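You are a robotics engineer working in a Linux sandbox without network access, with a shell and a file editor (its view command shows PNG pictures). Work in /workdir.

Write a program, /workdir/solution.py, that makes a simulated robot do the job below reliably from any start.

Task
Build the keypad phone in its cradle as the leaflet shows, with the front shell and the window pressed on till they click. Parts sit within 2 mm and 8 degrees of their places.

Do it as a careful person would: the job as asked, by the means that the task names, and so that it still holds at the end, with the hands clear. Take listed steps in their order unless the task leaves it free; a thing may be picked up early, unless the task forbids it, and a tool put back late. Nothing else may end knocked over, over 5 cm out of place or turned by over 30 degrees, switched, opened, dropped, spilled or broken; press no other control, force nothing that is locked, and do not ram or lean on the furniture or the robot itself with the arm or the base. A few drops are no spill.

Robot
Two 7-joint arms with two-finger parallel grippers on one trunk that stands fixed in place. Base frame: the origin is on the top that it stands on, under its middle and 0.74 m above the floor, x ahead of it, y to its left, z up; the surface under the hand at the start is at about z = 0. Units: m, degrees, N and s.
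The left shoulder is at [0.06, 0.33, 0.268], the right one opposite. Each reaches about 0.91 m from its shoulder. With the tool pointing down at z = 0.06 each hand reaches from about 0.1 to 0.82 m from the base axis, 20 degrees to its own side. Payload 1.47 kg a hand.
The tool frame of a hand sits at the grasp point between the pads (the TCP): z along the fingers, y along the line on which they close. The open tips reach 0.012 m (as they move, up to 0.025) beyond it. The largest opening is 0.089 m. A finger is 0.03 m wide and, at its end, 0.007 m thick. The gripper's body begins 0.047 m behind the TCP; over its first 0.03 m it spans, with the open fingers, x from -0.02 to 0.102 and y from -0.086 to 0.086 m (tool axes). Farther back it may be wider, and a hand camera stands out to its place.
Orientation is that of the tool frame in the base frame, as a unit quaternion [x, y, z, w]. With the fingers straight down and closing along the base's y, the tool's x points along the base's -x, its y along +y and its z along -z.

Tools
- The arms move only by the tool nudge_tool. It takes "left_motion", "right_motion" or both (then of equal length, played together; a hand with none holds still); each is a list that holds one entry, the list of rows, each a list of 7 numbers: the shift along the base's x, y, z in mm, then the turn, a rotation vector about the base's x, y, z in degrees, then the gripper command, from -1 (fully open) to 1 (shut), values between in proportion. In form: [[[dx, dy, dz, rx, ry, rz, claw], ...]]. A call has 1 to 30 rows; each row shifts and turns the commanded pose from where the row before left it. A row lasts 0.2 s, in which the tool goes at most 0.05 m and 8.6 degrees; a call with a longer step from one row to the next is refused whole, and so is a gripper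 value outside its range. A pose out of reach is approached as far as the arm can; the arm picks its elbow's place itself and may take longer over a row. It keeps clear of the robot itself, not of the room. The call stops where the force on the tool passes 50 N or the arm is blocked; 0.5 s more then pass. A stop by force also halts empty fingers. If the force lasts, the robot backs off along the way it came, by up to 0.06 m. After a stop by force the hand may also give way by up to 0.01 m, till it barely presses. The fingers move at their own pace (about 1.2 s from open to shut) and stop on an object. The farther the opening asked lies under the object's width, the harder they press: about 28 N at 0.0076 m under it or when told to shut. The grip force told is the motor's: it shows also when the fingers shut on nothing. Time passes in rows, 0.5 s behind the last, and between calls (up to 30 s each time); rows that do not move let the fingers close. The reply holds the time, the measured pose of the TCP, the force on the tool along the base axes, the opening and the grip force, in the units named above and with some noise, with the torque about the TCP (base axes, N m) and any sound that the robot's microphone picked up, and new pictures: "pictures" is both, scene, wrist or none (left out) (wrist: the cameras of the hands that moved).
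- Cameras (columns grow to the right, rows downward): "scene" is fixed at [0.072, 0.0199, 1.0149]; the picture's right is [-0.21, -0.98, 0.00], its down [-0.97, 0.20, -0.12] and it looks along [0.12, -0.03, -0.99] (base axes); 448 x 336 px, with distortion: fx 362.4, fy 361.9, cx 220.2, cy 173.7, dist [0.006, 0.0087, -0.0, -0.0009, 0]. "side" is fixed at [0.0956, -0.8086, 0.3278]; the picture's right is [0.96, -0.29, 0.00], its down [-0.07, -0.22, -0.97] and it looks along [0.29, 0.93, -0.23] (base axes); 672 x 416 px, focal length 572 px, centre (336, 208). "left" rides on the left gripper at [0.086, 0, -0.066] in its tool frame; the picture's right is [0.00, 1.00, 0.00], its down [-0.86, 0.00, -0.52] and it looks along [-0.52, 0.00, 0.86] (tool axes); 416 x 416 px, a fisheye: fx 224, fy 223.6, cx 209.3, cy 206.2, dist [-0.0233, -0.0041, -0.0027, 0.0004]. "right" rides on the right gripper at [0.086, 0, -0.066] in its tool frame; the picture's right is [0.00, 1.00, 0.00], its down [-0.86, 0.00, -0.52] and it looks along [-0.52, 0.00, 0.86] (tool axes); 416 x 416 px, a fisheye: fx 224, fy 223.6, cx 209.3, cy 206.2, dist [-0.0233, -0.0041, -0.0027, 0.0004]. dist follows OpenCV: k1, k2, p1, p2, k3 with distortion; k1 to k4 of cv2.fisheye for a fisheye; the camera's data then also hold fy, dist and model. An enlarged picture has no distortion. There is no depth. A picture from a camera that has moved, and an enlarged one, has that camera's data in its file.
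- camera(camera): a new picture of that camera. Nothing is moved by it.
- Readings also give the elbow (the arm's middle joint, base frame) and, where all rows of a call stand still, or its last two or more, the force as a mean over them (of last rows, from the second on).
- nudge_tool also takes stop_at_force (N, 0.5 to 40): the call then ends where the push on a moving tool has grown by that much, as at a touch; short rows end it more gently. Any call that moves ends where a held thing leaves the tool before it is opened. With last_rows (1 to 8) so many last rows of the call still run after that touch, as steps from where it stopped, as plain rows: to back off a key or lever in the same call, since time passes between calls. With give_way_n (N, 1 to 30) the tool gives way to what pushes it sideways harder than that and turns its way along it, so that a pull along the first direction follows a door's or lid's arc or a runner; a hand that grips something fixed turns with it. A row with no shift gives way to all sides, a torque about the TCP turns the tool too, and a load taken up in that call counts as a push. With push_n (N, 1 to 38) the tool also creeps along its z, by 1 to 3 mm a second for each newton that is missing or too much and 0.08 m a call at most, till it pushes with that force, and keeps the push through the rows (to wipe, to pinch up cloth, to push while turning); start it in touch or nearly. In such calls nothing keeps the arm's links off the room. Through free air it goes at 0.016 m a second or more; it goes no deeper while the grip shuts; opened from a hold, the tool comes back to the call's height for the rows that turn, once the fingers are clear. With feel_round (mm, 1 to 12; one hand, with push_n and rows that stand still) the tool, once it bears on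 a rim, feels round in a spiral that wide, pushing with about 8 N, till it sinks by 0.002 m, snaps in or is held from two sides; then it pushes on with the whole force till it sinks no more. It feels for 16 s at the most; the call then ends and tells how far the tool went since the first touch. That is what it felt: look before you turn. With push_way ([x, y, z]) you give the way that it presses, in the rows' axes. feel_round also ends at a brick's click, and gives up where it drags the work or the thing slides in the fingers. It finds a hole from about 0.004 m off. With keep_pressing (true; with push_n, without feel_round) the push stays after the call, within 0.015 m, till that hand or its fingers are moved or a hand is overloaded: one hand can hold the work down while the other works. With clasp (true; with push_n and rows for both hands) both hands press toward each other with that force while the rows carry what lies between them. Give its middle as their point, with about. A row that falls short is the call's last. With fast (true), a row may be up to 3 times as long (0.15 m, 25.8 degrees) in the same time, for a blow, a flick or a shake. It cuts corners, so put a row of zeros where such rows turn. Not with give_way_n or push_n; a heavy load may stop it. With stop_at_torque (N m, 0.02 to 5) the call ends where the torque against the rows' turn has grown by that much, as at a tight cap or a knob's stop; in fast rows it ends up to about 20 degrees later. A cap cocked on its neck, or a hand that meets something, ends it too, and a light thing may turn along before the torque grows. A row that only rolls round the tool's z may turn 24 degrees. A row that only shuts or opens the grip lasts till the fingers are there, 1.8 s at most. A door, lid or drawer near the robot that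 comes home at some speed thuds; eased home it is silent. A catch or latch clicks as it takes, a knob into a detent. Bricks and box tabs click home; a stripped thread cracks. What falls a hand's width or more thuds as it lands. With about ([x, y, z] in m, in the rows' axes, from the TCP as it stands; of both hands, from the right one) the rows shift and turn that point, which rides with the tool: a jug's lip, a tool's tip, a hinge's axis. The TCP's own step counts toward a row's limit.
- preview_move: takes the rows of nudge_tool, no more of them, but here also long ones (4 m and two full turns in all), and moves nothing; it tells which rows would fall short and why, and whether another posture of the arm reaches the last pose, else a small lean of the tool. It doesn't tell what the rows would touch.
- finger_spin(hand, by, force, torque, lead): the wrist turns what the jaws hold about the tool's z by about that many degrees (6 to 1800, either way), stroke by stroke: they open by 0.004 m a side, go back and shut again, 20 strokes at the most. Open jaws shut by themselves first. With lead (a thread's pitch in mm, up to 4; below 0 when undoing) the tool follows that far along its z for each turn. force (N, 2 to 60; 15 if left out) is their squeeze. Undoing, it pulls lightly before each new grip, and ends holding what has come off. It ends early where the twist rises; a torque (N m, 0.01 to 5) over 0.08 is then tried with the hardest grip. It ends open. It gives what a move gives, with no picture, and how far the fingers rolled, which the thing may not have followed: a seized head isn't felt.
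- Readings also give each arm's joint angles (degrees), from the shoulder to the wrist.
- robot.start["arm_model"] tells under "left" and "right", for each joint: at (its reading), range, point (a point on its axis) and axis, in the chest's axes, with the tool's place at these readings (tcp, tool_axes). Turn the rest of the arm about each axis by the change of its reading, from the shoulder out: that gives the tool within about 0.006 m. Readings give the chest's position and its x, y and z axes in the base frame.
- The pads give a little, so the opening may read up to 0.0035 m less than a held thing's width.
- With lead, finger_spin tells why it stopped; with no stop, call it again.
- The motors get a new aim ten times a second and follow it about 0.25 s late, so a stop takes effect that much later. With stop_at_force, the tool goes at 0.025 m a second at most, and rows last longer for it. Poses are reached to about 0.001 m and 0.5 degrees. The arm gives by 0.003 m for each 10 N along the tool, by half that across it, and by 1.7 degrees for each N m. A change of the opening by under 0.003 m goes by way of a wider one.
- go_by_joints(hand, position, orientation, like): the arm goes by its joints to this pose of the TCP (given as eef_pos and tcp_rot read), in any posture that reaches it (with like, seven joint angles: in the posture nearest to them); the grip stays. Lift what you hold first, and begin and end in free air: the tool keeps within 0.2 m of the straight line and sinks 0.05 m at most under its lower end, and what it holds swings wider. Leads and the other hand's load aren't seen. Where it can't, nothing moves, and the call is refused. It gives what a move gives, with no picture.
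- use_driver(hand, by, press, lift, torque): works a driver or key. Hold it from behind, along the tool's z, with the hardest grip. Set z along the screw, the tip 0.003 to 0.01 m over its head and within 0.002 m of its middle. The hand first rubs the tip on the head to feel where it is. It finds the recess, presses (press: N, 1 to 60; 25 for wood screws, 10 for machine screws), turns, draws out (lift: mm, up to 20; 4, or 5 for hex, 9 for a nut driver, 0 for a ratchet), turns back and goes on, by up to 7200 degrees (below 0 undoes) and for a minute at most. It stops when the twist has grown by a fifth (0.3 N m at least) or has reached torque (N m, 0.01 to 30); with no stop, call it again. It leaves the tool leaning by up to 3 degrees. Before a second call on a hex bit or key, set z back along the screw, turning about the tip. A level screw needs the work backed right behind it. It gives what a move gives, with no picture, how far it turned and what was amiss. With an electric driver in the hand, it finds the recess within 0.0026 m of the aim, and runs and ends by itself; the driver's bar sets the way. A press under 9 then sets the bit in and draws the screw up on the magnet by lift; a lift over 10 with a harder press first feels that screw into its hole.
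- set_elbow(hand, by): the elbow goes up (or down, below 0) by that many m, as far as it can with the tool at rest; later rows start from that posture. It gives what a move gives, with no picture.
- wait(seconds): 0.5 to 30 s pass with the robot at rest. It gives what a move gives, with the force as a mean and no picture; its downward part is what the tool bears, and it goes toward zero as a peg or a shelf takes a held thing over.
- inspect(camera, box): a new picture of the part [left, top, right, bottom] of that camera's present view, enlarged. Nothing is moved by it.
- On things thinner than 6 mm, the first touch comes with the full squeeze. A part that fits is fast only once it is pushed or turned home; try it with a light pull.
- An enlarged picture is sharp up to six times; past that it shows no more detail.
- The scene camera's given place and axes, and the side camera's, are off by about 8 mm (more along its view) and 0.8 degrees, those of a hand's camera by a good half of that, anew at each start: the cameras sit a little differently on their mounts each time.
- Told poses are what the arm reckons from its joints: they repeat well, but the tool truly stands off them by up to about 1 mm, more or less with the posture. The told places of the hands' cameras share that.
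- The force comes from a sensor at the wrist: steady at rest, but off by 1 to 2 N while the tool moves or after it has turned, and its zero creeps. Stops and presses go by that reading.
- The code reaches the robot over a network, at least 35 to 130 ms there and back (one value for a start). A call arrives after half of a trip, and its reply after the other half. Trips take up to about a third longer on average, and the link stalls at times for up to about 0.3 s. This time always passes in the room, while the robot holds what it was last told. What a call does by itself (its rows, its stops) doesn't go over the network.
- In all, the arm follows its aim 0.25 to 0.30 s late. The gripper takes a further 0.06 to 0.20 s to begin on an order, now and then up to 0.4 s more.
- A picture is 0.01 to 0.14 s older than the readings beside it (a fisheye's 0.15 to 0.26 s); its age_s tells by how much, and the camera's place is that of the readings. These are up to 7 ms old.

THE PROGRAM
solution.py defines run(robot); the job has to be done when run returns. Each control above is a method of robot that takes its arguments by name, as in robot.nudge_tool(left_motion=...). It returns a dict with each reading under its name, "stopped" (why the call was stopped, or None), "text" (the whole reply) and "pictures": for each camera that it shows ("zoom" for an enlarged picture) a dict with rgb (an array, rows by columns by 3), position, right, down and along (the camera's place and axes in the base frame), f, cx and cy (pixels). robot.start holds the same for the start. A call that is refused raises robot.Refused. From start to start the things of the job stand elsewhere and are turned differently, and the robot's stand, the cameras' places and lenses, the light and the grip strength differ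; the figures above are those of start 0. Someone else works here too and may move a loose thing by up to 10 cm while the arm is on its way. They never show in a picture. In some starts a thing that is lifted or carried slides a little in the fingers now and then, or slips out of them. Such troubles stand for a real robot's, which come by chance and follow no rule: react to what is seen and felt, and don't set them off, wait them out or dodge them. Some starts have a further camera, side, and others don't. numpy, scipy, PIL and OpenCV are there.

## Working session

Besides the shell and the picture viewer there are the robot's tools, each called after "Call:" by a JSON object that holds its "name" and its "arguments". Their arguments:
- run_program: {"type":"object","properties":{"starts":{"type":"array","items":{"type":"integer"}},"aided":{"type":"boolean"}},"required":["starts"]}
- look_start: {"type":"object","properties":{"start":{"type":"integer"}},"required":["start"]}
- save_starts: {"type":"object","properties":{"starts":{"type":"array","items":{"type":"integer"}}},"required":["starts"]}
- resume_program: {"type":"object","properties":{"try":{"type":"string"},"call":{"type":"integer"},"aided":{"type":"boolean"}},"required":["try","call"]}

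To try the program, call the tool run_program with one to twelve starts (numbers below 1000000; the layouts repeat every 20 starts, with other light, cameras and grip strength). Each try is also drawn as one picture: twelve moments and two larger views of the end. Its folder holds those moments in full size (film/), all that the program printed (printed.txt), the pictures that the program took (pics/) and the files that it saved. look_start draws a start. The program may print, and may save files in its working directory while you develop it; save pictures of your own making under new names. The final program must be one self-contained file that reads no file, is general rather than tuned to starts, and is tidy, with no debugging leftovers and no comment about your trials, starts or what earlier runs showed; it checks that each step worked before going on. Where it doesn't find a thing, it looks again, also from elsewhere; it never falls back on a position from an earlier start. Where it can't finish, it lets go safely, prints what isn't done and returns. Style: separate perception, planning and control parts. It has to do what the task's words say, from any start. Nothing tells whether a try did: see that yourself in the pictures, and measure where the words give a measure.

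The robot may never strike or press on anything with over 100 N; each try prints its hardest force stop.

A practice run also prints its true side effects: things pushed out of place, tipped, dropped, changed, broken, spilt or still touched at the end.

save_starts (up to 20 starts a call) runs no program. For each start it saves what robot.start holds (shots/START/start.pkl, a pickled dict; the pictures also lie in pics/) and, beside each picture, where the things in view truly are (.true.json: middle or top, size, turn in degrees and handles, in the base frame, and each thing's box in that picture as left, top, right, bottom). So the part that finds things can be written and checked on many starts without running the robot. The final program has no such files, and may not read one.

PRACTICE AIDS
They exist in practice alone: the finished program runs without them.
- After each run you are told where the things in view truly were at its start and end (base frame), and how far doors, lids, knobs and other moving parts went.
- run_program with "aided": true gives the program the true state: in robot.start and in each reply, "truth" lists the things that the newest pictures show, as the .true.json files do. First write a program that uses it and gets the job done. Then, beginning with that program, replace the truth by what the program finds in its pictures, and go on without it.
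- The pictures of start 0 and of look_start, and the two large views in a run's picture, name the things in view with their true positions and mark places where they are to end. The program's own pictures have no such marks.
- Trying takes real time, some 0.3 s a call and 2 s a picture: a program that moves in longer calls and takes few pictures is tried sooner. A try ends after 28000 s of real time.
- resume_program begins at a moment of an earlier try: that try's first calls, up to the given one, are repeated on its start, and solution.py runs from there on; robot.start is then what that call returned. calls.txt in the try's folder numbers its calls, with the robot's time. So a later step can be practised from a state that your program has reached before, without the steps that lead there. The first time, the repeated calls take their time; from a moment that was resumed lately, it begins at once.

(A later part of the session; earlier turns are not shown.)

```bash
cd /workdir && cat src/70_bench.py
```

```text
# --------------------------------------------------------------------------------------
# Control: looking round the bench, and keeping track of where everything is
# --------------------------------------------------------------------------------------

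BESIDE_THE_TRUNK = [np.array([100, y, 5]) for y in (200, -200)]


class Bench:
    """The two hands, and what their cameras have found."""

    def __init__(self, robot):
        chest = frame(1000 * np.array(robot.start["chest position"]), robot.start["chest axes"])
        arms = {side: Arm(robot.start["arm_model"][side], chest) for side in ("left", "right")}
        self.room = Room(list(arms.values()))
        self.hands = [Hand(robot, side, arm, self.room) for side, arm in arms.items()]
        self.active = None
        self.cradle = None                           # the back shell's rough pose
        self.lying = {}                              # what lies about, in the base frame
        self.disturbed = set()                       # what may no longer lie as it was laid out
        self.built = {BACK_SHELL: np.eye(4)}         # what sits in the phone, in the phone's frame

    def use(self, hand):
        """Makes way for the hand: only one is over the table at a time."""
        if self.active not in (None, hand):
            self.active.travel(self.room.parking(self.active.arm))
        self.active = hand
        return hand

    def things(self, hand, without=None):
        known = {**self.lying, **{model: hand.phone @ T for model, T in self.built.items()}}
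        return {model: T for model, T in known.items() if model is not without}

    def on_stands(self):
        return [model for model, stand in STANDS.items() if model in self.lying and stand in self.lying]

    def seat(self, hand, model, like=None):
        """The part's pose once it is built in; of those that look alike, the one turned most `like` a pose."""
        base, place = SEATS[model]
        seat = hand.phone @ self.built[base] @ pose(place)
        turns = 0 if like is None else round((yaw_of(like) - yaw_of(seat)) / model.symmetry)
        return seat @ turn(Z, turns * model.symmetry)

    def is_at_seat(self, hand, model, within):
        """Whether the part was last seen within so many mm sideways, and degrees, of its seat."""
        T = self.lying[model]
        off = inverse(self.seat(hand, model, like=T)) @ T
        return np.linalg.norm(off[:2, 3]) < within[0] and abs(yaw_of(off)) < within[1]

    def by_ease(self, point):
        """The hands, the one better placed for work at the point first."""
        def hardship(hand):
            poses = [flat(*point[:2], LOWEST_TRAVEL, yaw) @ FINGERS_DOWN for yaw in range(0, 360, 45)]
            return (sum(hand.posture(T, LOOK_OPENING) is None for T in poses) - 2.5 * (hand is self.active)
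                    + abs(np.linalg.norm(point[:2] - hand.arm.shoulder[:2]) - 420) / 100)
        return sorted(self.hands, key=hardship)

    def look(self, target, radius, hands=None, **how):
        """Takes the first of the hands that can to where it sees the target, and returns the view."""
        for hand in np.repeat(hands or self.by_ease(target), 3):
            goal = self.room.viewpoint(hand.arm, hand.tool, target, LOOK_OPENING, **how)
            with contextlib.suppress(Refusal):
                if goal is not None:
                    self.use(hand).travel(goal)
                    hand.withdraw()
                    return hand.view(target, radius)
        raise Mishap(f"no hand can get a look at {target.round()}")

    def clear_hands(self):
        for hand in self.hands:
            goal = self.room.parking(hand.arm)
            if not hand.swing(goal, hand.arm.joints_for(goal)):
                hand.creep(goal, hand.arm.joints_for(goal))

    def find_cradle(self):
        for x, y in itertools.product((290, 200), (0, 300, -300, 150, -150, 450)):
            view = self.look(np.array([x, y, CRADLE_SIZE[2]]), 240, distance=330, slant=5)
            score, rough = search(view, BACK_SHELL, view.target, 220)[0]
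            if score > 0.7:
                view = self.look(rough[:3, 3], 90, distance=180, slant=25)
                fits = [fit_shell(view, rough @ turn(Z, yaw)) for yaw in (0, 180)]
                T, support = best_fit([view], BACK_SHELL, fits, FREE, 0.5)
                if support > 0.5:
                    self.cradle = flat(*T[:2, 3], CRADLE_SIZE[2], yaw_of(T))
                    self.room.set_borders(self.cradle)
                    return
        raise Mishap("the cradle with the back shell is nowhere to be seen")

    def find_leaflet(self):
        for aside in (0, 200, -200):
            view = self.look(self.cradle[:3, 3] + (200, aside, 0), 340, distance=420, slant=10)
            score, T = leaflet_in(view, self.cradle)
            if score > 22:
                self.room.leaflet = T
                return
        raise Mishap("the leaflet is nowhere to be seen")

    def calibrate(self, hand):
        """Finds how the hand's camera sits, and where the back shell is as this arm reckons."""
        self.use(hand).set_opening(FULL_OPENING)
        goals = [self.cradle @ flat(0, 0, 58, yaw) @ FINGERS_DOWN @ pose(-ahead * X)
                 for yaw, ahead in ((0, 10), (90, 0), (90, 90), (180, 10), (270, 0), (270, 90))]
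        views, tools = [], []
        for goal in sorted((T for T in goals if hand.posture(T) is not None), key=lambda T: hand.posture(T)[6]):
            hand.travel(goal)
            views.append(hand.view(self.cradle[:3, 3], 68))
            tools.append(hand.tool)
        found = len(views) > 2 and calibrate(views, tools, hand.mount, self.cradle)
        if not found:
            self.cradle = self.cradle @ turn(Z, 180)
            raise Mishap("the views of the back shell do not agree")

        mount, phone = found
        hand.set_opening(4)
        middle = flat(*phone[:2, 3], CRADLE_SIZE[2], yaw_of(phone))
        floor = [middle @ flat(-15, 0, FLOOR + tip_reach(4), yaw) @ FINGERS_DOWN for yaw in (0, 180)]
        floor = max(floor, key=lambda T: -np.inf if hand.posture(T) is None else hand.posture(T)[6])
        hand.travel(hovering(floor))
        if hand.feel(moved(floor, 4 * Z), step=4) or not hand.feel(moved(floor, -4 * Z)):
            raise Mishap("the fingers did not meet the back shell where it was seen")
        height = hand.tool[2, 3] - tip_reach(4) - FLOOR
        hand.mount, hand.phone = moved(mount, Z * (phone[2, 3] - height)), flat(*phone[:2, 3], height, yaw_of(phone))
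        hand.rise()

    def stations(self):
        """Middles of areas that together cover the bench, the nearest to the hand first."""
        sides = (1, 0, -1) if self.active.side == "left" else (-1, 0, 1)
        return [np.array([300, self.cradle[1, 3] + side * 250, 5]) for side in sides]

    def scan(self, middle, slant=10):
        """One view of a wide area from high above, and enlargements of its pieces."""
        wide = self.look(middle, 240, distance=340, slant=slant)
        return [wide, *(self.active.view(middle + (x, y, 0), 100) for x in (-155, 0, 155) for y in (-130, 0, 130))]

    def candidates(self, model, views):
        """Poses at which the views may show the part, with their scores, the likeliest first."""
        views = [view for view in views if (view.radius > 150) == (model.radius > 35)]
        found = [sighting for view in views for sighting in sightings(view, model)]
        found += [speck for view in views if model.is_small for speck in specks(view)]
        found = [(score + self.credit(model, T), T) for score, T in found
                 if self.room.distance(T[None, :3, 3])[0] > 0 and abs(T[1, 3] - self.cradle[1, 3]) < 520 - model.radius]
        return sorted((sighting for sighting in found if sighting[0] > 0.38), key=score_of, reverse=True)

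    def credit(self, model, T):
        """What a sighting's place adds to its score."""
        last = self.lying.get(model) if model in self.disturbed else None
        if last is not None and np.linalg.norm(T[:2, 3] - last[:2, 3]) < 110:
            return 0.08 - 0.1 * self.is_taken(model, T)
        return -0.3 * self.is_taken(model, T)

    def is_taken(self, model, T):
        """Whether another thing of the same kind is known to lie at this place."""
        kind = PARTS_BOARDS if model in PARTS_BOARDS else [BACK_SHELL, *SEATS]
        return any(other.solids[0].distance(apply(inverse(place), T[:3, 3])) < 1
                   for other, place in self.things(self.active, without=model).items() if other in kind)

    def survey(self):
        """Notes roughly where the parts and the boards under them lie, going by the surest sightings first."""
        views = [view for middle in self.stations() for view in self.scan(middle)]
        plain = [two_toned(view) for view in views]
        for model in PARTS_BOARDS:
            for _, T in self.candidates(model, plain)[:1]:
                self.lying[model] = fit(plain, model, flat(*T[:2, 3], 0, yaw_of(T)), reach=8)
        found = [(score, model, T) for model in SEATS for score, T in self.candidates(model, views)]
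        for score, model, T in sorted(found, key=score_of, reverse=True):
            if model not in self.lying and not self.is_taken(model, T) and (score > 0.6 or model.is_small):
                self.lying[model] = T
                if model in STANDS:
                    self.lying[STANDS[model]] = flat(*T[:2, 3], 0, yaw_of(T))

    def look_closely(self, model, target, **how):
        return self.look(target, model.radius + 12, distance=65 + 1.3 * max(model.radius - 25, 0), **how)

    def measure(self, model, near):
        """Looks closely, from two sides if there is room, for the part near a pose.

        Returns the part, or the box that it looks like if it has toppled, with its pose; else None.
        """
        first = self.look_closely(model, apply(near, model.top), slant=-12)
        ways = [(glimpses, recognise)] + [(glimpses_toppled, recognise_toppled)] * (model in self.disturbed)
        for glance, recognition in ways:
            if glimpsed := glance(first, model, near[:3, 3]):
                views, (_, body, rough) = [first], glimpsed[0]
                with contextlib.suppress(Mishap):
                    middle = apply(rough, body.top)
                    views.append(self.look_closely(model, middle, hands=[self.active], earlier=[first], slant=33))
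                body, T = recognition(views, glimpsed) or (None, None)
                if body is model or body and stands_out(body, T, self.things(self.active, without=model)):
                    T = self.at_rest(views, model, body, T)
                    return body, T if body is model or body.symmetry == 180 else self.toward_print(model, body, T)
        return None

    def at_rest(self, views, model, body, T):
        """The pose T, made level and set on what lies under it if it is nearly level."""
        if tilt_of(T) > max(2.5, 55 / body.radius):
            return T
        T = fit(views, body, levelled(body, T), LEVEL, 0.5)
        if model in STANDS and model not in self.disturbed and abs(T[2, 3] - STANDS[model].size[2]) < 3:
            self.lying[STANDS[model]] = flat(*T[:2, 3], 0, yaw_of(T))
        return at_height(views[0], body, T, resting_height(body, T, self.things(self.active, without=model)))

    def toward_print(self, model, box, T):
        """The pose of a part on its side, turned so that its x points to where the part's top is."""
        view = self.look_closely(model, apply(T, box.top / 2), slant=45, along=T[:3, 0])
        T = T @ turn(Z, 180 * (apply(inverse(T), view.camera[:3, 3])[0] < 0))
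        return T @ turn(Z, 180 * (not shows_print(view, model, T @ toppled(model)[box])))

    def guesses(self, model, middles):
        """Where the part was last known, what new looks round there and at the middles turn up, and the phone."""
        if model in self.lying:
            yield self.lying[model]
            middles = [self.lying[model][:3, 3], *middles]
        for slant, aside in ((10, 0), (25, 45)):
            tried = []
            for middle in middles:
                enough = len(tried) + 3
                with contextlib.suppress(Mishap):
                    for _, T in self.candidates(model, self.scan(np.r_[middle[:2], 5] + aside * X, slant)):
                        if len(tried) < enough and all(np.linalg.norm(T[:2, 3] - place) > 10 for place in tried):
                            tried.append(T[:2, 3])
                            yield T
            if model in self.disturbed:
                for x, y in itertools.product(range(-72, 73, 24), (0, -25, 25)):
                    yield self.cradle @ pose((x, y, RIM))

    def locate(self, model, middles=None):
        """Finds and measures the part, wherever it has got to. Returns what it lies there as, or None."""
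        for box in toppled(model):
            if box in self.lying:
                self.lying[model] = self.lying.pop(box)
        for guess in self.guesses(model, middles or BESIDE_THE_TRUNK + self.stations()):
            with contextlib.suppress(Mishap):
                if found := self.measure(model, guess):
                    self.lying.pop(model, None)
                    body, self.lying[body] = found
                    self.disturbed.add(model)
                    return body
        self.lying.pop(model, None)
        return None

    def sight_seat(self, hand, model, T):
        """Corrects the hand's reckoning of the phone by a view of the part's seat, with the part at T."""
        base, place = SEATS[model]
        target = apply(hand.phone @ self.built[base], np.multiply(place, (0.7, 0, 1)))
        view = hand.view(target, max(model.radius + 8, 40))
        view.hide(apply(T, 1.03 * model.corners))
        for other in list(self.built)[list(self.built).index(base) + 1:]:
            view.hide(apply(hand.phone @ self.built[other], other.corners))
        seen, support = best_fit([view], base, [hand.phone @ self.built[base]], (1, 1, 0, 0, 0, 0.1), 1.2)
        if support > 0.35:
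            hand.phone = seen @ inverse(self.built[base])

    def confirm(self, hand, model, T):
        """The part's pose as the hand sees it from where it is, given that it lies close to T."""
        top = apply(T, model.top)
        view = hand.view(top, model.radius + 8)
        found = apply(search(view, model, top - model.top, 7)[0][1], model.top)
        shifts = [found - top, *(T[:3, :3] @ way * 1.5 for way in (0 * X, X, -X, Y, -Y))]
        seen, support = best_fit([view], model, [moved(T, shift) for shift in shifts], reach=1.2)
        if support < 0.4 or best_fit([view], model, [seen @ turn(Z, 180)], reach=1.2)[1] > support + 0.15:
            raise Mishap(f"the {model.name} is not where it was expected")
        return seen
```

```bash
cd /workdir && cat src/00_head.py src/60_hand.py src/25_catalogue.py
```

```text
"""Builds the keypad phone in its cradle, in the order of the leaflet."""

import contextlib
import copy
import functools
import heapq
import itertools
from dataclasses import dataclass

import cv2
import numpy as np
from scipy.spatial.transform import Rotation
# --------------------------------------------------------------------------------------
# Control: one hand
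# --------------------------------------------------------------------------------------

STILL = np.zeros(6)
LOOK_OPENING = 60               # at which the fingers hide little from the hand's camera


class Mishap(Exception):
    """A step went wrong, and may be tried again."""


class Refusal(Mishap):
    """A move cannot be made, and nothing was touched."""


class Slip(Mishap):
    """A part fell out of the fingers."""


class Hand:
    """Moves one arm, works its fingers and takes pictures with its camera."""

    def __init__(self, robot, side, arm, room):
        self.robot, self.side, self.arm, self.room = robot, side, arm, room
        self.reply, self.lens = robot.start, robot.start["pictures"][side]
        self.aim, self.asked_opening, self.steady = self.tool, FULL_OPENING, False
        camera = frame(1000 * np.array(self.lens["position"]), [self.lens[k] for k in ("right", "down", "along")])
        self.mount = inverse(self.tool) @ camera
        self.phone = None           # the back shell's pose as this arm reckons it
        self.load = None            # the part between the fingers
        self.clicks = 0             # how many the microphone has picked up
        self.trail = []             # the latest stops, as (pose, joint angles)

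    @property
    def tool(self):
        return pose(1000 * np.array(self.reply[self.side + "_eef_pos"]),
                    Rotation.from_quat(self.reply[self.side + "_tcp_rot"]).as_rotvec(degrees=True))

    @property
    def joints(self):
        return np.array(self.reply[self.side + "_joint angles"], float)

    @property
    def opening(self):
        return 1000 * self.reply[self.side + "_opening"]

    @property
    def force(self):
        return np.array(self.reply[self.side + "_ft_force"])

    @property
    def claw(self):
        return float(np.clip(1 - 2 * self.asked_opening / FULL_OPENING, -1, 1))

    def call(self, control, **arguments):
        try:
            reply = getattr(self.robot, control)(**arguments)
        except self.robot.Refused as refusal:
            raise Refusal(f"{control} was refused: {refusal}") from refusal
        self.clicks += any(sound in str(reply.get("heard")) for sound in ("snap", "click"))
        return reply

    def act(self, control, **arguments):
        """Calls a control that gives readings. Returns why it was cut short, if it was."""
        self.reply, self.steady = self.call(control, **arguments), control == "wait"
        stopped = self.reply["stopped"]
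        if stopped:
            self.aim = self.tool
        if self.load and (self.opening < self.asked_opening + 2 or "left the tool" in str(stopped)):
            lost, self.load = self.load, None
            raise Slip(f"the {lost.name} slipped out of the fingers")
        return stopped

    def play(self, steps, **options):
        """Runs rows of shifts and turns. Returns why they were cut short, if they were."""
        rows = [[*map(float, step), self.claw] for step in steps]
        return self.act("nudge_tool", **{self.side + "_motion": [rows]}, **options)

    def move(self, goal, step=8.0, **options):
        """Goes a short way in a straight line. Returns why it was cut short, if it was."""
        way, self.aim = difference(goal, self.aim), goal
        rows = min(int(max(np.linalg.norm(way[:3]) / step, np.linalg.norm(way[3:]) / 5)) + 1, 30)
        return self.play([way / rows] * rows, **options)

    def feel(self, goal, step=1.0):
        """Goes slowly toward the goal, and tells whether it touched something on the way."""
        before = max(self.force[2], 0)
        return bool(self.move(goal, step, stop_at_force=3) or self.force[2] > before + 3)

    def settle(self, goal, sideways, upward=np.inf):
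        """Comes to rest at the goal, within so many mm each way. Tells whether it was stopped by a touch.

        The arm ignores tiny steps, so each correction goes with a little hop.
        """
        touches, hop = [self.feel(goal, step=4)], np.r_[2 * Z, 0, 0, 0]
        for leniency in np.linspace(1, 2.2, 13):
            error = difference(goal, self.tool)
            is_there = np.linalg.norm(error[:2]) < sideways * leniency and abs(error[2]) < upward * leniency
            if touches[-2:] == [True, True] or is_there and not touches[-1]:
                break
            touches.append(bool(self.play([0.7 * error + hop, -hop], stop_at_force=4)))
        self.aim = self.tool if touches[-1] else goal
        return touches[-1]

    def push(self, force, steps=(STILL,) * 5):
        """Presses down with the fingers, which already touch, and meanwhile takes the steps."""
        self.play([STILL, STILL, STILL, *steps], push_n=force, push_way=[0, 0, -1])
        self.aim = self.tool

    def set_opening(self, opening):
        self.load, self.asked_opening = None, max(opening, 0)
        self.play([STILL] * 3)

    def grip(self, model, width):
        """Closes the fingers on the part, first gently and then firmly."""
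        for squeeze in (2.5, 6):
            self.asked_opening = max(width - squeeze, 0)
            self.play([STILL] * 3)
        if self.opening < width - 1.5:
            raise Mishap(f"the fingers did not get hold of the {model.name}")
        self.load = model

    def rise(self):
        """Goes straight up to where the hand can travel."""
        for _ in range(3):
            if self.tool[2, 3] < LOWEST_TRAVEL + 2:
                self.move(moved(self.aim, Z * (LOWEST_TRAVEL + 5 - self.tool[2, 3])))

    def withdraw(self):
        """Rises, and opens the fingers for the camera to see."""
        self.rise()
        if self.asked_opening != LOOK_OPENING:
            self.set_opening(LOOK_OPENING)

    def posture(self, goal, opening=None):
        return self.room.posture(self.arm, goal, opening or self.opening)

    def can_reach(self, goal, opening):
        """Whether the hand can come straight down to the pose."""
        return all(self.room.posture(self.arm, T, opening) is not None for T in (goal, hovering(goal)))

    def swing(self, goal, joints):
        """Goes to the pose by the arm's joints. Tells whether the robot agreed to that."""
        try:
            stopped = self.act("go_by_joints", hand=self.side, position=(goal[:3, 3] / 1000).tolist(),
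                               orientation=Rotation.from_matrix(goal[:3, :3]).as_quat().tolist(), like=joints.tolist())
        except Refusal:
            return False
        if stopped:
            raise Mishap(f"the {self.side} arm was {stopped}")
        self.aim = goal
        return True

    def creep(self, goal, joints):
        """Goes the way of a swing in short stretches, slowly where it leads close by the robot itself."""
        stretches = 1 + int(np.linalg.norm(difference(goal, self.tool) / (50, 50, 50, 25, 25, 25)))
        way = [(self.arm.placed(between)[2], between) for between in np.linspace(self.joints, joints, stretches + 1)]
        for T, between in [*way[1:-1], (goal, joints)]:
            if not self.swing(T, between):
                row = [*map(float, difference(T, self.aim)), self.claw]
                if "short" in self.call("preview_move", **{self.side + "_motion": [[row]]})["text"]:
                    raise Refusal(f"the {self.side} arm cannot get past the robot itself")
                if self.move(T, stop_at_force=8):
                    raise Mishap(f"something is in the {self.side} arm's way")

    def travel(self, goal):
        """Goes anywhere through free air. A goal that it cannot get to is shunned for a while."""
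        self.rise()
        stop = goal
        try:
            stops = self.room.route(self.arm, self.joints, goal, self.opening, self.trail)
            if stops is None:
                raise Refusal(f"the {self.side} arm has no clear way")
            for stop, joints in stops:
                if not self.swing(stop, joints):
                    self.creep(stop, joints)
                self.trail = [*self.trail[-4:], (stop, joints)]
        except Mishap as mishap:
            if not isinstance(mishap, Slip):
                self.room.shunned.append((self.arm, stop))
            raise

    def view(self, target, radius):
        """An enlarged picture of what lies within the radius of the target."""
        if not self.steady:
            self.act("wait", seconds=0.5)
        camera = self.tool @ self.mount
        circle = [apply(flat(*target, yaw), radius * X) for yaw in range(0, 360, 30)]
        box = fisheye_box(self.lens, apply(inverse(camera), circle))
        view = View(self.call("inspect", camera=self.side, box=box)["pictures"]["zoom"], camera, target, radius)
        for body in hand_outlines(self.opening):
            view.hide(apply(self.tool, body))
        return view


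CREAM, MAROON, CHARCOAL, GOLD = (165, 160, 147), (100, 45, 56), (48, 46, 45), (180, 138, 48)
TABLE = (100, 110, 111)
GREY_ON_MAROON = unit(np.array([-0.3, 1, 0.3]))

CRADLE_SIZE = (156, 72, 12)
LEAFLET_SIZE, LEAFLET_SLOPE = (323, 420), 55
FLOOR, RIBS, RIM, POSTS, PINS = 1.45, 3.45, 3.95, 7.35, 11.6      # heights in the back shell
POST_PLACES = [(x, y) for x in (-50.3, 50.3) for y in (-16.85, 16.85)]
SHELL_POCKETS = [((44, -7.5), (13, 6.4)), ((44, 7.5), (9, 9)), ((24, 0), (14, 22)),
                 ((-49.5, 0), (7, 22)), ((-15, 0), (53, 34))]
BOARD_POCKETS = [((48.7, 0), (6, 14)), ((21.55, 0), (41, 35)), ((-25, 0), (43, 37))]


def ribs(pockets, wider, profile, cue):
    """The ribs round pockets; those of the long pockets leave the middle of each side open."""
    return [Shape(centre, np.add(size, wider), 0, profile, cue=cue,
                  keep=(lambda x, y, middle=centre[0]: abs(x - middle) > 14) if size[0] > 30 else None)
            for centre, size in pockets]


def walls(centre, inside, thickness, height):
    """Four straight walls round a rectangle."""
    outside = np.add(inside, 2 * thickness)
    return [Shape(centre + side * axis * (outside - thickness) / 2, np.where(axis, thickness, outside), 0, at(height))
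            for axis in np.eye(2) for side in (-1, 1)]


BACK_SHELL = Model("back shell", (112, 47, RIM), [
    Shape((0, 0), (150, 66), 2, at(0), CREAM),
    Shape((0, 0), (112.3, 47.15), 6.2, at(RIM), MAROON, RED),
    Shape((0, 0), (109.6, 44.45), 4.9, at(RIM), cue=-RED),
    *ribs(SHELL_POCKETS, 3.3, at(RIBS), GREY_ON_MAROON),
    *[Shape(place, (4.7, 4.7), 2.35, at(POSTS), cue=LIGHT) for place in POST_PLACES]],
    solids=[Shape((0, 0), CRADLE_SIZE[:2], 1, at(0)), Shape((0, 0), (112, 47), 6, at(FLOOR)),
            *walls((0, 0), (109.6, 44.4), 5.5, RIM),
            *[wall for centre, size in SHELL_POCKETS for wall in walls(centre, size, 1.65, RIBS)],
            *[Shape(place, (4.7, 4.7), 2.35, at(POSTS + 1)) for place in POST_PLACES],
            *[Shape(place, (2.6, 2.6), 1.3, at(PINS)) for place in POST_PLACES if place[1] > 0]])

SHELL_OUTLINE = Model("back shell", BACK_SHELL.size, BACK_SHELL.shapes[:2])

MOTOR = Model("vibration motor", (13, 6.4, 5), [
    Shape((0, 0), (13, 6.4), 1.2, at(5, 0), (35, 65, 105), -X),
    Shape((0, 0), (6.95, 3.55), 0, at(5), (140, 140, 132), X)], symmetry=180)

CAMERA = Model("camera module", (9, 9, 5), [
    Shape((0, 0), (9, 9), 1.2, at(5), (120, 118, 112)),
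    Shape((0, 0), (8, 8), 0.6, at(5), (160, 96, 32), YELLOW),
    Shape((0, 0), (4.05, 4.05), 0, at(5), CHARCOAL, -X)], symmetry=90)

LOUDSPEAKER = Model("loudspeaker", (14, 22, 5), [
    Shape((0, 0), (14.05, 22.05), 2.2, at(4.7, 0), CHARCOAL, DARK),
    Shape((0, 0), (9.65, 16.8), 4.3, at(5), (145, 141, 133), LIGHT),
    Shape((0, 0), (5.75, 11.6), 2.8, at(5), (97, 95, 91), DARK)], symmetry=180)

ANTENNA = Model("antenna block", (7, 22, 5), [
    Shape((0, 0), (6.9, 21.9), 1.2, at(5), (165, 160, 147), LIGHT),
    *[Shape((0, 4 * k), (5, 1.6), 0, at(5), GOLD, YELLOW) for k in range(-2, 3)]], symmetry=180)

BATTERY = Model("battery", (53, 34, 5), [
    Shape((0, 0), (52.8, 33.8), 1.6, at(5), (160, 157, 147), LIGHT),
    Shape((-11, 10.5), (24, 4.5), 0, at(5), (100, 104, 108)),
    Shape((-7.5, 0), (31, 3), 0, at(5), (110, 108, 102)),
    Shape((22.4, 0), (6.8, 32.7), 0, at(5), (35, 35, 35), DARK),
    *[Shape((23.2, -4.5 * k), (4.5, 3.2), 0, at(5), (150, 118, 45), X) for k in range(3)]],
    solids=[Shape((0, 0), (53, 34), 1, at(5.4))])

MAIN_BOARD = Model("main board", (106, 42, 1), [
    Shape((0, 0), (106, 41.9), 0, at(1, 0), (48, 80, 56), DARK),
    *[Shape((-41.6 + 7 * i, 11.5 * j), (4.6, 4.6), 2.3, at(1.1), GOLD, X) for i in range(5) for j in (-1, 0, 1)],
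    *ribs(BOARD_POCKETS, 2.7, at(2.5, 1), X),
    *[Shape((x, 16.85), (3.2, 3.2), 1.6, at(1), cue=-GREEN) for x in (-50.25, 50.25)]],
    solids=[Shape((0, 0), (106, 42), 0, at(1)), Shape((0, 0), (106, 40), 0, at(2.5))])

EARPIECE = Model("earpiece", (6, 14, 4), [
    Shape((0, 0), (6, 14.05), 1.55, at(4, 0), (160, 118, 38), YELLOW),
    Shape((0, 0), (2.7, 9.15), 0, at(4), CHARCOAL, -X)], symmetry=180)

DISPLAY = Model("display", (41, 35, 4), [
    Shape((0, 0), (48, 42), 0, at(0), TABLE),
    Shape((0, 0), (40.7, 34.85), 0, at(4), (180, 176, 166), LIGHT),
    Shape((2, 0), (34.55, 31.55), 0, at(4), (40, 47, 50), DARK),
    Shape((-18.3, 0), (3.6, 21), 0, at(4), (185, 115, 30), -Z)], features=edge_ways)

KEY_MAT = Model("key mat", (39, 33, 7), [
    Shape((0, 0), (55, 49), 3, at(0), (125, 125, 118)),
    Shape((0, 0), (43, 37), 3, at(2), (100, 98, 92)),
    Shape((0, 0), (39, 33), 2.1, at(7, 2.15), (75, 73, 70), DARK),
    Shape((12.7, 0), (11.85, 11), 0, at(7), (150, 144, 132), LIGHT),
    Shape((12.7, 0), (5.25, 5.25), 0, at(7), (62, 60, 57), DARK),
    Shape((9.4, 11.15), (5.55, 9.4), 0, at(7), (80, 142, 84), Y),
    Shape((9.4, -11.15), (5.55, 9.4), 0, at(7), (155, 58, 50), X)],
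    solids=[Shape((0, 0), (43, 37), 3, at(2)), Shape((0, 0), (39, 33), 2, at(7))], features=red_and_green)

FRONT_SHELL = Model("front shell", (112, 47, 10.2), [
    Shape((0, 0), (128, 63), 14, at(0), (125, 125, 118)),
    Shape((0, 0), (112, 46.85), 6.3, at(10.2, 0), (52, 49, 47), DARK),
    Shape((-25, 0), (40.9, 34.8), 0, at(10.2, 8.9), (95, 92, 84), ANY, opening=True),
    Shape((23.3, 0), (35.7, 32), 0, at(10.2, 8.9), (92, 89, 82), ANY, opening=True),
    Shape((22.1, 0), (47.15, 41.15), 0, at(11.5, 10.2), cue=RED),
    Shape((49.9, 0), (1.9, 12.3), 0, at(10.2), (160, 157, 150), LIGHT)],
    solids=[Shape((0, 0), (112, 47), 6, at(10.2)), Shape((22.1, 0), (47.2, 41.2), 0, at(11.5))])

WINDOW = Model("display window", (44, 38, 2), [
    Shape((0, 0), (51, 45), 3, at(0), TABLE),
    Shape((0, 0), (44.1, 38.1), 3, at(2), (170, 167, 160), ANY),
    Shape((0, 0), (39.15, 33.15), 0, at(2), (98, 104, 99), ANY)], symmetry=180, features=edge_ways)

PARTS_BOARDS = [Model("parts board", (170, length, 5), [
    Shape((0, 0), (200, length + 30), 6, at(0), TABLE),
    Shape((0, 0), (170, length), 6, at(5), CREAM, YELLOW)], symmetry=180) for length in (170, 190)]

# The blocks on which the flat parts are laid out.
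STANDS = {model: Model("stand", (*model.size[:2] - 14, 12), [Shape((0, 0), model.size[:2] - 14, 0, at(12), TABLE, ANY)])
          for model in (MAIN_BOARD, DISPLAY, KEY_MAT, WINDOW)}

# The leaflet's steps in their order: each part, what it goes onto, and its place there.
SEATS = {MOTOR: (BACK_SHELL, (44, -7.5, FLOOR)),
         CAMERA: (BACK_SHELL, (44, 7.5, FLOOR)),
         LOUDSPEAKER: (BACK_SHELL, (24, 0, FLOOR)),
         ANTENNA: (BACK_SHELL, (-49.5, 0, FLOOR)),
         BATTERY: (BACK_SHELL, (-15, 0, FLOOR)),
         MAIN_BOARD: (BACK_SHELL, (0, 0, POSTS)),
         EARPIECE: (MAIN_BOARD, (48.7, 0, 1)),
         DISPLAY: (MAIN_BOARD, (21.55, 0, 1)),
         KEY_MAT: (MAIN_BOARD, (-25, 0, 1)),
         FRONT_SHELL: (BACK_SHELL, (0, 0, RIM)),
         WINDOW: (FRONT_SHELL, (22.1, 0, 10.8))}
CLICKING = (FRONT_SHELL, WINDOW)


@functools.cache
def toppled(model):
    """The plain boxes that a small part looks like upside down or on a side, with the part's pose in each.

    A box is set right by rolling it about its y; on a side, it has the part's top toward its x.
    """
    boxes, lengthwise = {}, 90 * (model.size[0] > model.size[1])
    for roll, yaw in ((180, 0), (90, 0), (90, 90)):
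        if model.is_small and yaw < model.symmetry:
            T = turn(Y, roll) @ turn(Z, lengthwise + yaw)
            size = np.abs(apply(T, model.size))
            radius = model.shapes[0].radius if roll == 180 else 0.7
            shapes = [Shape((0, 0), size[:2] - 0.2, radius, profile, model.shapes[0].colour, ANY)
                      for profile in (at(size[2] - 0.1), at(size[2] - 0.1, 0.1))]
            box = Model(model.name, size, shapes, symmetry=180 if roll == 180 else 360)
            boxes[box] = moved(T, box.top / 2 - apply(T, model.top / 2))
    return boxes
```

```bash
cd /workdir && cat src/35_search.py dev/log.py
```

```text
# --------------------------------------------------------------------------------------
# Perception: finding things by their colours, and measuring where they are
# --------------------------------------------------------------------------------------

CLOSE_VIEW_BIAS = 0.45          # how much too far off a small part looks between the fingers


def on_plane(view, plane, points):
    """What the picture shows at a grid of places on a plane, and where it shows anything."""
    pixels = view.project(apply(plane, np.dstack([points, np.zeros(points.shape[:2])])))
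    return view.colours(pixels), view.contains(pixels)


@functools.cache
def templates(model, step):
    """(yaw, pattern, mask) for each way in which the model may be turned."""
    outline = model.shapes[0]
    places = grid((0, 0), np.hypot(*outline.size) / 2, step)
    result = []
    for yaw in np.arange(0, model.symmetry, 12 if model.is_small else 6):
        points = places @ turn(Z, yaw)[:2, :2]
        mask = outline.distance(points) < 0
        colours = model.features(model.paint(points, 2 * step))
        result.append((yaw, np.float32((colours - colours[mask].mean()) * mask[..., None]), np.float32(mask)))
    return result


def search(view, model, centre, half, count=1, lean=0 * Z):
    """The poses within `half` of the centre that look most like the model, as (likeness, pose).

    They are level, or all lean by the rotation vector given.
    """
    step = max(0.45 if half < 30 else 0.75, model.radius / 24)
    patterns = templates(model, step)
    border = len(patterns[0][2]) // 2
    plane, points = pose(centre + model.top, lean), grid((0, 0), half + border * step, step)
    image, seen = on_plane(view, plane, points)
    image = np.float32(model.features(image))
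    image[~seen] = image.mean()
    total, squares = image.sum(axis=2), np.square(image).sum(axis=2)
    scores = []
    for _, pattern, mask in patterns:
        variance = (cv2.matchTemplate(squares, mask, cv2.TM_CCORR)
                    - cv2.matchTemplate(total, mask, cv2.TM_CCORR) ** 2 / (3 * mask.sum()))
        contrast = np.linalg.norm(pattern)
        scores.append(cv2.matchTemplate(image, pattern / contrast, cv2.TM_CCORR)
                      / np.sqrt(np.maximum(variance, (0.55 * contrast) ** 2)))
    turns, points = np.argmax(scores, axis=0), points[border:-border, border:-border]
    return [(score, plane @ flat(*points[peak], -model.size[2], patterns[turns[peak]][0]))
            for score, peak in peaks_of(np.max(scores, axis=0), points, 3 if half < 30 else model.radius, count)]


def peaks_of(scores, points, apart, count):
    """The highest peaks of scores on a grid of points, some way apart from each other, with their indices."""
    scores = np.where(scores < cv2.dilate(scores, np.ones((5, 5))), -1, scores)
    for _ in range(count):
        peak = np.unravel_index(np.argmax(scores), scores.shape)
        yield scores[peak], peak
        scores = np.where(np.linalg.norm(points - points[peak], axis=2) < apart, -1, scores)


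def sightings(view, model):
    """Poses at which the view may show the model, as (score from 0 to 1, pose)."""
    found = []
    for score, rough in search(view, model, view.target, view.radius - 5, 4):
        if score > 0.3:
            T, support = best_fit([view], model, [rough], (20, 20, 4, 0, 0, 20), 1 + model.radius / 15)
            level = rough if model.is_small else flat(*T[:2, 3], np.clip(T[2, 3], 0, 12), yaw_of(T))
            found.append(((score + support) / 2, level))
    return found


def specks(view):
    """Places where anything small stands out from plain ground, scored like doubtful sightings."""
    points = grid(view.target, view.radius + 10, 1.0)
    image, seen = on_plane(view, pose(Z * view.target[2]), points)
    image = cv2.GaussianBlur(image, (0, 0), 1.5)
    steps = [np.round(16 * turn(Z, yaw)[0, :2]).astype(int) for yaw in range(0, 360, 30)]
    differences = np.sort([np.linalg.norm(image - np.roll(image, step, (0, 1)), axis=2) for step in steps], axis=0)
    contrast = cv2.blur(differences[1], (3, 3)) * cv2.erode(np.uint8(seen), np.ones((33, 33)), borderValue=0)
    return [(0.52 + score / 1000, flat(*points[peak], view.target[2]))
            for score, peak in peaks_of(contrast, points, 16, 8) if score > 20]


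def two_toned(view):
    """The view with all that has the table's hue made plain, and all else made cream."""
    hue = view.rgb / (view.rgb.sum(axis=2, keepdims=True) + 1)
    warmth = hue @ YELLOW
    table = np.median(hue[warmth <= np.percentile(warmth, 40)], axis=0)
    result = copy.copy(view)
    result.rgb = np.float32(np.where(np.linalg.norm(hue - table, axis=2, keepdims=True) < 0.018, TABLE, CREAM))
    return result


def likeness(view, model, T):
    """How well, from -1 to 1, the picture's colours agree with those of the model at the pose T."""
    pixels = view.project(apply(T, model.spots))
    seen = view.contains(pixels)
    if seen.mean() < 0.3:
        return 0.0
    return np.corrcoef(view.colours(pixels[None])[0, seen].ravel(), model.tints[seen].ravel())[0, 1]


def shows_print(view, model, T):
    """Whether the picture shows the print on the part's top, however dimly, where the pose T puts it."""
    inner = model.shapes[0].distance(model.spots) < -0.7
    seen, print_ = view.colours(view.project(apply(T, model.spots[inner]))[None])[0], model.tints[inner]
    print_ = print_ - print_.mean(axis=0)
    return np.sum(seen * print_) > 0.17 * np.sum(print_ ** 2)


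def at_height(view, model, T, height):
    """The pose at the given height that looks like the pose T in the view."""
    ray = view.camera[:3, 3] - apply(T, model.top)
    return moved(T, ray / ray[2] * (height - T[2, 3]))


def levelled(model, T):
    """The level pose with the middle of the thing's top where it is at T."""
    return flat(*(apply(T, model.top) - model.top), yaw_of(T))


def glimpses(view, model, near):
    """How a part may lie face up near a place, to judge by one close view, as (likeness, part, pose)."""
    found = search(view, model, near, 14 + model.radius / 5, 3)
    if found[0][0] < 0.8 and model.is_small:
        for tilt, yaw in itertools.product((25, 45), range(0, 360, 30)):
            lean = tilt * turn(Z, yaw)[0, :3]
            if angle_between(pose(rotvec=lean)[:3, 2], view.camera[:3, 3] - near) < 65:
                found += [(score - tilt / 900, T) for score, T in search(view, model, near, 18, lean=lean)]
    found.sort(key=score_of, reverse=True)
    least = max(found[0][0] - 0.2, 0.42 if model.is_small else 0.22)
    return [(score, model, T) for score, T in found[:8] if score > least]


def measure(views, model, roughs):
    """The pose of a thing that looks like one of the rough poses in the first view, and its edge support."""
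    def guess(rough, height, yaw, lean=0 * Z):
        return at_height(views[0], model, rough, height) @ turn(Z, yaw) @ pose(model.top, lean) @ pose(-model.top)

    def looks(T):
        return np.mean([likeness(view, model, T) for view in views])

    def refined(guesses, spread):
        T, _ = best_fit(views, model, guesses, spread, 1.2 + model.radius / 25)
        return best_fit(views, model, [T], FREE, 1.2)

    yaws, uprights = range(0, model.symmetry, 180), [levelled(model, rough) for rough in roughs[:3]]
    level = refined([guess(*how) for how in itertools.product(uprights, range(0, 33, 3), yaws)], LEVEL)
    if level[1] > 0.85:
        return level
    leans = [axis * tilt for axis in (X, Y, -X, -Y) for tilt in (7, 15, 30, 45)]
    kinds = [*itertools.product(uprights, yaws, leans), *((rough, 0) for rough in roughs)]
    guesses = [max((guess(rough, height, *turns) for height in range(32)), key=looks) for rough, *turns in kinds]
    leaning = refined(sorted(guesses, key=looks)[-10:], FREE)
    return leaning if leaning[1] > level[1] + 0.05 else level


def recognise(views, glimpsed):
    """The part and its pose, if the views bear out a glimpse of it face up; else None."""
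    score, model, _ = glimpsed[0]
    T, support = measure(views, model, [rough for *_, rough in glimpsed])
    is_face_up = not model.is_small or tilt_of(T) < 60 and shows_print(views[0], model, T)
    if is_face_up and T[2, 3] > -5 and support > (0.6 if len(views) > 1 else 0.7):
        return model, T
    return recognise(views[:1], glimpsed) if len(views) > 1 and score > 0.75 else None


def in_fingers(view, model, tool, held):
    """The pose of a part that was taken at the pose `held` in the tool's frame, and may have slid since."""
    guesses = [tool @ moved(held, slide * X) for slide in (0, -2.5, 2.5, -5, 5)]
    seen, support = best_fit([view], model, guesses, (3, 3, 0, 0.2, 0.2, 3))
    if support > 0.62 or likeness(view, model, seen) > likeness(view, model, guesses[0]):
        return moved(seen, model.is_small * CLOSE_VIEW_BIAS * tool[:3, 0])
    return guesses[0]


def clearest(views, box, T, half, step):
    """The pose, shifted from T by up to `half`, at which the views show most of the box's edges, and that share."""
    shifts = np.pad(grid((0, 0), half, step).reshape(-1, 2), ((0, 0), (0, 1)))
    shares = np.zeros(len(shifts))
    for view in views:
        points, normals = (values[::2] for values in outline_in(view, box, T))
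        pixels, across = view.project(apply(T, points) + shifts[:, None]), normals * 0.3 / view.pixel_size(T[:3, 3])
        contrast = np.sum(np.square(view.colours(pixels + across) - view.colours(pixels - across)), axis=2)
        shares += np.mean(contrast / (contrast + 100) * view.contains(pixels), axis=1) / len(views)
    return shares.max(), box, moved(T, shifts[np.argmax(shares)])


def top_colours(view, box, T):
    """How far, in degrees, the top of a box at the pose T is off the box's hue, and how uneven it is."""
    inner = box.shapes[0].distance(box.spots) < -0.9
    seen = view.colours(view.project(apply(T, box.spots[inner]))[None])[0]
    return angle_between(seen.mean(axis=0), box.tints[0]), seen.std(axis=0).max()


def glimpses_toppled(view, model, near):
    """How a part may lie toppled near a place, to judge by one close view, as (likeness, box, pose)."""
    found = []
    for box in toppled(model):
        ways = [clearest([view], box, flat(*near, yaw), 16, 0.6) for yaw in range(0, 180, 6)]
        ways = [way for way in ways if way[0] > 0.58 and top_colours(view, *way[1:])[0] < 8]
        found += sorted(ways, key=score_of)[-5:]
    return sorted(found, key=score_of, reverse=True)


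def recognise_toppled(views, glimpsed):
    """The box and its pose, if two views bear out a glimpse of it; else None."""
    _, box, T = max((clearest(views, box, at_height(views[0], box, rough, height), 1, 0.5)
                     for _, box, rough in glimpsed for height in range(30)), key=score_of)
    for spread in (LEVEL, FREE):
        T = fit(views, box, T, spread, 0.5)
        if len(views) > 1 and clearest(views, box, T, 0, 1)[0] > 0.76:
            off_hue, unevenness = zip(*(top_colours(view, box, T) for view in views))
            return (box, T) if max(off_hue) < 7 and min(unevenness) < 12 else None
    return None


def leaflet_in(view, shell):
    """The pose of the middle of the leaflet's lower edge, with x up its slope and z out of its face."""
    width = LEAFLET_SIZE[1]
    edge = np.array([(0, y, 0) for y in np.linspace(-0.48, 0.48, 24) * width]
                    + [(x, side * width / 2, 0) for side in (-1, 1) for x in np.linspace(10, 130, 8)])
    inward = np.repeat([X, Y, -Y], (24, 8, 8), axis=0)
    paper = unit(np.subtract(CREAM, TABLE)) + 2 * YELLOW
    feet = grid(shell[:2, 3] + (240, 0), 260, 4).reshape(-1, 2)
    feet = np.c_[feet, np.zeros(len(feet))][np.abs(feet[:, 0] - shell[0, 3] - 240) < 130]
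    found = []
    for yaw in np.arange(-15, 15.1, 1.5):
        slope = turn(Z, yaw) @ turn(Y, -LEAFLET_SLOPE)
        inside, outside = (view.project(feet[:, None] + apply(slope, edge + by * inward)) for by in (3, -4))
        contrast = np.clip((view.colours(inside) - view.colours(outside)) @ paper, 0, 70)
        scores = np.mean(contrast * view.contains(inside) * view.contains(outside), axis=1)
        found.append((scores.max(), moved(slope, feet[np.argmax(scores)])))
    return max(found, key=score_of)


def fit_shell(view, near):
    """The back shell's pose in one view of it, turned like the pose `near`."""
    T = flat(*search(view, BACK_SHELL, near[:3, 3], 25)[0][1][:3, 3], yaw_of(near))
    return fit([view], BACK_SHELL, fit([view], SHELL_OUTLINE, T, LEVEL, 5), LEVEL, 0.6)


def calibrate(views, tools, mount, shell):
    """The camera's true place on the tool and the back shell's pose, if views of it all round agree; else None."""
    def varied(x):
        return stepped(mount, x[:6]), stepped(shell, x[6:])

    def aim_cameras(x):
        camera_on_tool, T = varied(x)
        for view, tool in zip(views, tools):
            view.camera = tool @ camera_on_tool
        return T

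    def mark_misses(x):
        corners = apply(aim_cameras(x), BACK_SHELL.corners)
        return np.concatenate([view.project(corners) - mark for view, mark in zip(views, marks)]).ravel()

    def edge_misses(x):
        T = aim_cameras(x)
        return np.concatenate([e.misses(T) for e in edges])

    x, spread = np.zeros(12), (10, 10, 0, 1, 1, 1, 20, 20, 20, 0.2, 0.2, 10)
    for _ in range(3):
        T = aim_cameras(x)
        marks = [view.project(apply(fit_shell(view, T), BACK_SHELL.corners)) for view in views]
        for tolerance in (100, 20, 5):
            x = robust_solve(mark_misses, x, spread, 0.02, tolerance)
    for distance in narrowing(0.8):
        T = aim_cameras(x)
        edges = [Edges(view, BACK_SHELL, T, distance) for view in views]
        weights = np.concatenate([e.weights for e in edges])
        x = robust_solve(edge_misses, x, spread, weights, tolerances(edges, distance))
    support, if_reversed = (edge_support(views, BACK_SHELL, [aim_cameras(x) @ turn(Z, yaw)] * len(views))
                            for yaw in (0, 180))
    return varied(x) if support > max(0.45, 1.3 * if_reversed) else None
import pickle,time,sys
np.set_printoptions(suppress=True,linewidth=200,precision=2)
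LOG=[];TRACE=[];T0=time.time();TRUTH={}
TN={'battery':'grey battery','display':'small display'}
def desc(T): return '%s y%.1f t%.1f'%(T[:3,3].round(1),yaw_of(T),tilt_of(T))
def tru(m):
    o=TRUTH.get(TN.get(m.name,m.name))
    return '' if o is None else 'TRUE %d,%d,%d y%d t%d'%(*np.round(np.array(o['centre'])*1000),o['yaw'],o['tilt'])
_print=print
def print(*a,**k):
    TRACE.append('## '+' '.join(map(str,a)));
    if not str(a[0]).startswith((' ','laid','coax')) and 'DROPPED' not in str(a[0]): _print(*a,**k)
def wrap_(cls,name,after,before=None):
    f=getattr(cls,name)
    def g(self,*a,**k):
        if before: before(self,*a,**k)
        r=f(self,*a,**k)
        if after: after(r,self,*a,**k)
        return r
    setattr(cls,name,g)
def _call(r,h,c,**k):
    for o in r.get('truth') or []: TRUTH[o['name']]=o
    if c=='inspect': h.raw=r['pictures']['zoom'];return
    if c in('wait','preview_move'): return
    s=h.side;rows=k.get(s+'_motion',[[[0]*7]])[0]
    TRACE.append('%.0f %s %s %s %s pos %s F %s open %.1f/%.1f g%.0f %s %s'%(r['t'],s[0],c[:5],np.sum(rows,axis=0)[:3].round(1),{a:b for a,b in k.items() if a in('push_n','stop_at_force')} or '',(1000*np.array(r[s+'_eef_pos'])).round(1),r[s+'_ft_force'],1000*r[s+'_opening'],h.asked_opening,r[s+'_finger_force'],(r['stopped'] or '')[:75],r.get('heard') or ''))
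    if r.get('heard'): print('   heard',r['heard'])
wrap_(Hand,'call',_call)
def _view(v,h,centre,radius):
    LOG.append(dict(pic={k:h.raw[k] for k in('rgb','f','cx','cy')},camera=v.camera,tool=h.tool,opening=h.opening,side=h.side,centre=np.array(centre),radius=radius,truth=dict(TRUTH)))
wrap_(Hand,'view',_view)
_bf=best_fit;LAST=[0]
def best_fit(*a,**k):
    r=_bf(*a,**k);LAST[:]=r[1],LAST[0]
    if len(a)>3 and a[3]==(3,3,0,0.2,0.2,3):
        t=LOG[-1]['tool'];print('   v%d in hand %.2f'%(len(LOG)-1,r[1]),difference(inverse(t)@r[0],inverse(t)@a[2][0]).round(1),tru(a[1]),'exp',apply(a[2][0],a[1].top/2).round(1))
    if len(a[0])==1: LOG[-1].setdefault('fits',[]).append((a[1].name,a[2][0],r[0]))
    return r
_me=measure;SUP=[]
def measure(*a):
    r=_me(*a);SUP.append(r[1]);return r
_cl=clearest
def clearest(*a):
    r=_cl(*a)
    if a[3]==0: SUP.append(-r[0])
    return r
wrap_(Bench,'measure',lambda r,b,m,n:print('   v%d measured'%(len(LOG)-1),m.name,b.active.side,'%.2f'%(SUP+[0])[0],'/'.join('%.2f'%x for x in SUP[1:]),'NONE near %s'%n[:3,3].round() if r is None else desc(r[1])+('' if r[0] is m else ' BOX%s'%r[0].size),tru(m)),lambda *a:SUP.clear())
wrap_(Bench,'confirm',lambda r,b,h,m,T:print('   v%d confirm %.2f'%(len(LOG)-1,LAST[1]),difference(r,T)[[0,1,5]].round(1)))
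wrap_(Bench,'sight_seat',lambda r,b,h,m,T:print('   v%d seat %.2f'%(len(LOG)-1,LAST[0]),difference(h.phone,h.old)[[0,1,5]].round(1)),lambda b,h,m,T:setattr(h,'old',h.phone))
wrap_(Bench,'calibrate',lambda r,b,h:print('   v%d calibrated'%(len(LOG)-1),h.side,desc(h.phone)))
wrap_(Bench,'find_leaflet',lambda r,b:print('   v%d cradle'%(len(LOG)-1),desc(b.cradle),'leaflet',desc(b.room.leaflet)))
def _sv(r,b):
    out=[]
    for m in SEATS:
        o=TRUTH.get(TN.get(m.name,m.name))
        if m not in b.lying: out.append(m.name+' MISSING')
        elif o and np.linalg.norm(1000*np.array(o['centre'][:2])-b.lying[m][:2,3])>6: out.append(m.name+' OFF '+desc(b.lying[m])+tru(m))
    print('   v%d survey'%(len(LOG)-1),out,[desc(b.lying[m]) for m in PARTS_BOARDS if m in b.lying])
wrap_(Bench,'survey',_sv)
wrap_(Builder,'install',None,lambda b,m:print('   ===== %s t=%.0f real %.0f'%(m.name,b.bench.active.reply['t'],time.time()-T0)))
def _pl(r,b,m,*_):
    h,g=r;b.g=g
    if g is None: return print("   plan NONE")
    print('   plan',h.side,'cost %.1f w%.0f bite %.1f drop %.1f off %.0f tilt %.0f'%(g.cost,g.width,g.bite,g.drop,apply(inverse(g.tool),m.top)[0],180-tilt_of(g.tool)),g.seat_yaw,g.roll or '')
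wrap_(Builder,'plan',_pl)
def _fl(r,h,goal,step=1.0):
    if (step==1 or r) and sys._getframe(2).f_code.co_name!='touch': print('   feel',r,difference(h.tool,goal)[:3].round(1))
wrap_(Hand,'feel',_fl)
wrap_(Hand,'grip',lambda r,h,*a,**k:print('   grip %.1f %.0fN'%(h.opening,h.reply[h.side+'_finger_force']),k or ''))
_tc=Builder.touch
def touch(*a):
    r=_tc(*a);print('   touch %.1f'%r);return r
Builder.touch=staticmethod(touch)
def _st(r,h,goal,s,u=9):
    if u<9: print('   settle',r,len(TRACE)-h.n0,difference(h.tool,goal)[:3].round(1))
wrap_(Hand,'settle',_st,lambda h,*a:setattr(h,'n0',len(TRACE)))
Mishap.__init__=lambda s,*a:(Exception.__init__(s,*a),print('   !',str(a[0]).replace('go_by_joints was refused: it found no way there; nothing moved','R')[:50]))[0]
wrap_(Builder,'coax',None,lambda b,h,m:print('coax',m.name,difference(b.bench.seat(h,m,like=b.bench.lying[m]),b.bench.lying[m]).round(1)))
wrap_(Bench,'is_at_seat',lambda r,b,h,m,w:w[1]==6 and print('   off',difference(b.seat(h,m,like=b.lying[m]),b.lying[m])[[0,1,5]].round(1)))
wrap_(Builder,'lay_down',lambda r,b,h,m,*a:print('laid down',m.name))
wrap_(Builder,'drag_clear',lambda r,b,m:print('   dragged to',desc(b.bench.lying[m])))
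wrap_(Builder,'press_home',lambda r,b,h,m:print('   done',tru(m)))
wrap_(Hand,'creep',lambda r,h,g,j:print('   crept',(h.joints-j).round()),lambda h,g,j:print('   creep',h.side,desc(h.tool),desc(g)))
_run=run
def run(robot):
    try: _run(robot)
    finally:
        pickle.dump(LOG,open('views.pkl','wb'));open('trace.txt','w').write('\n'.join(TRACE)+'\n');_print('real',round(time.time()-T0))
```

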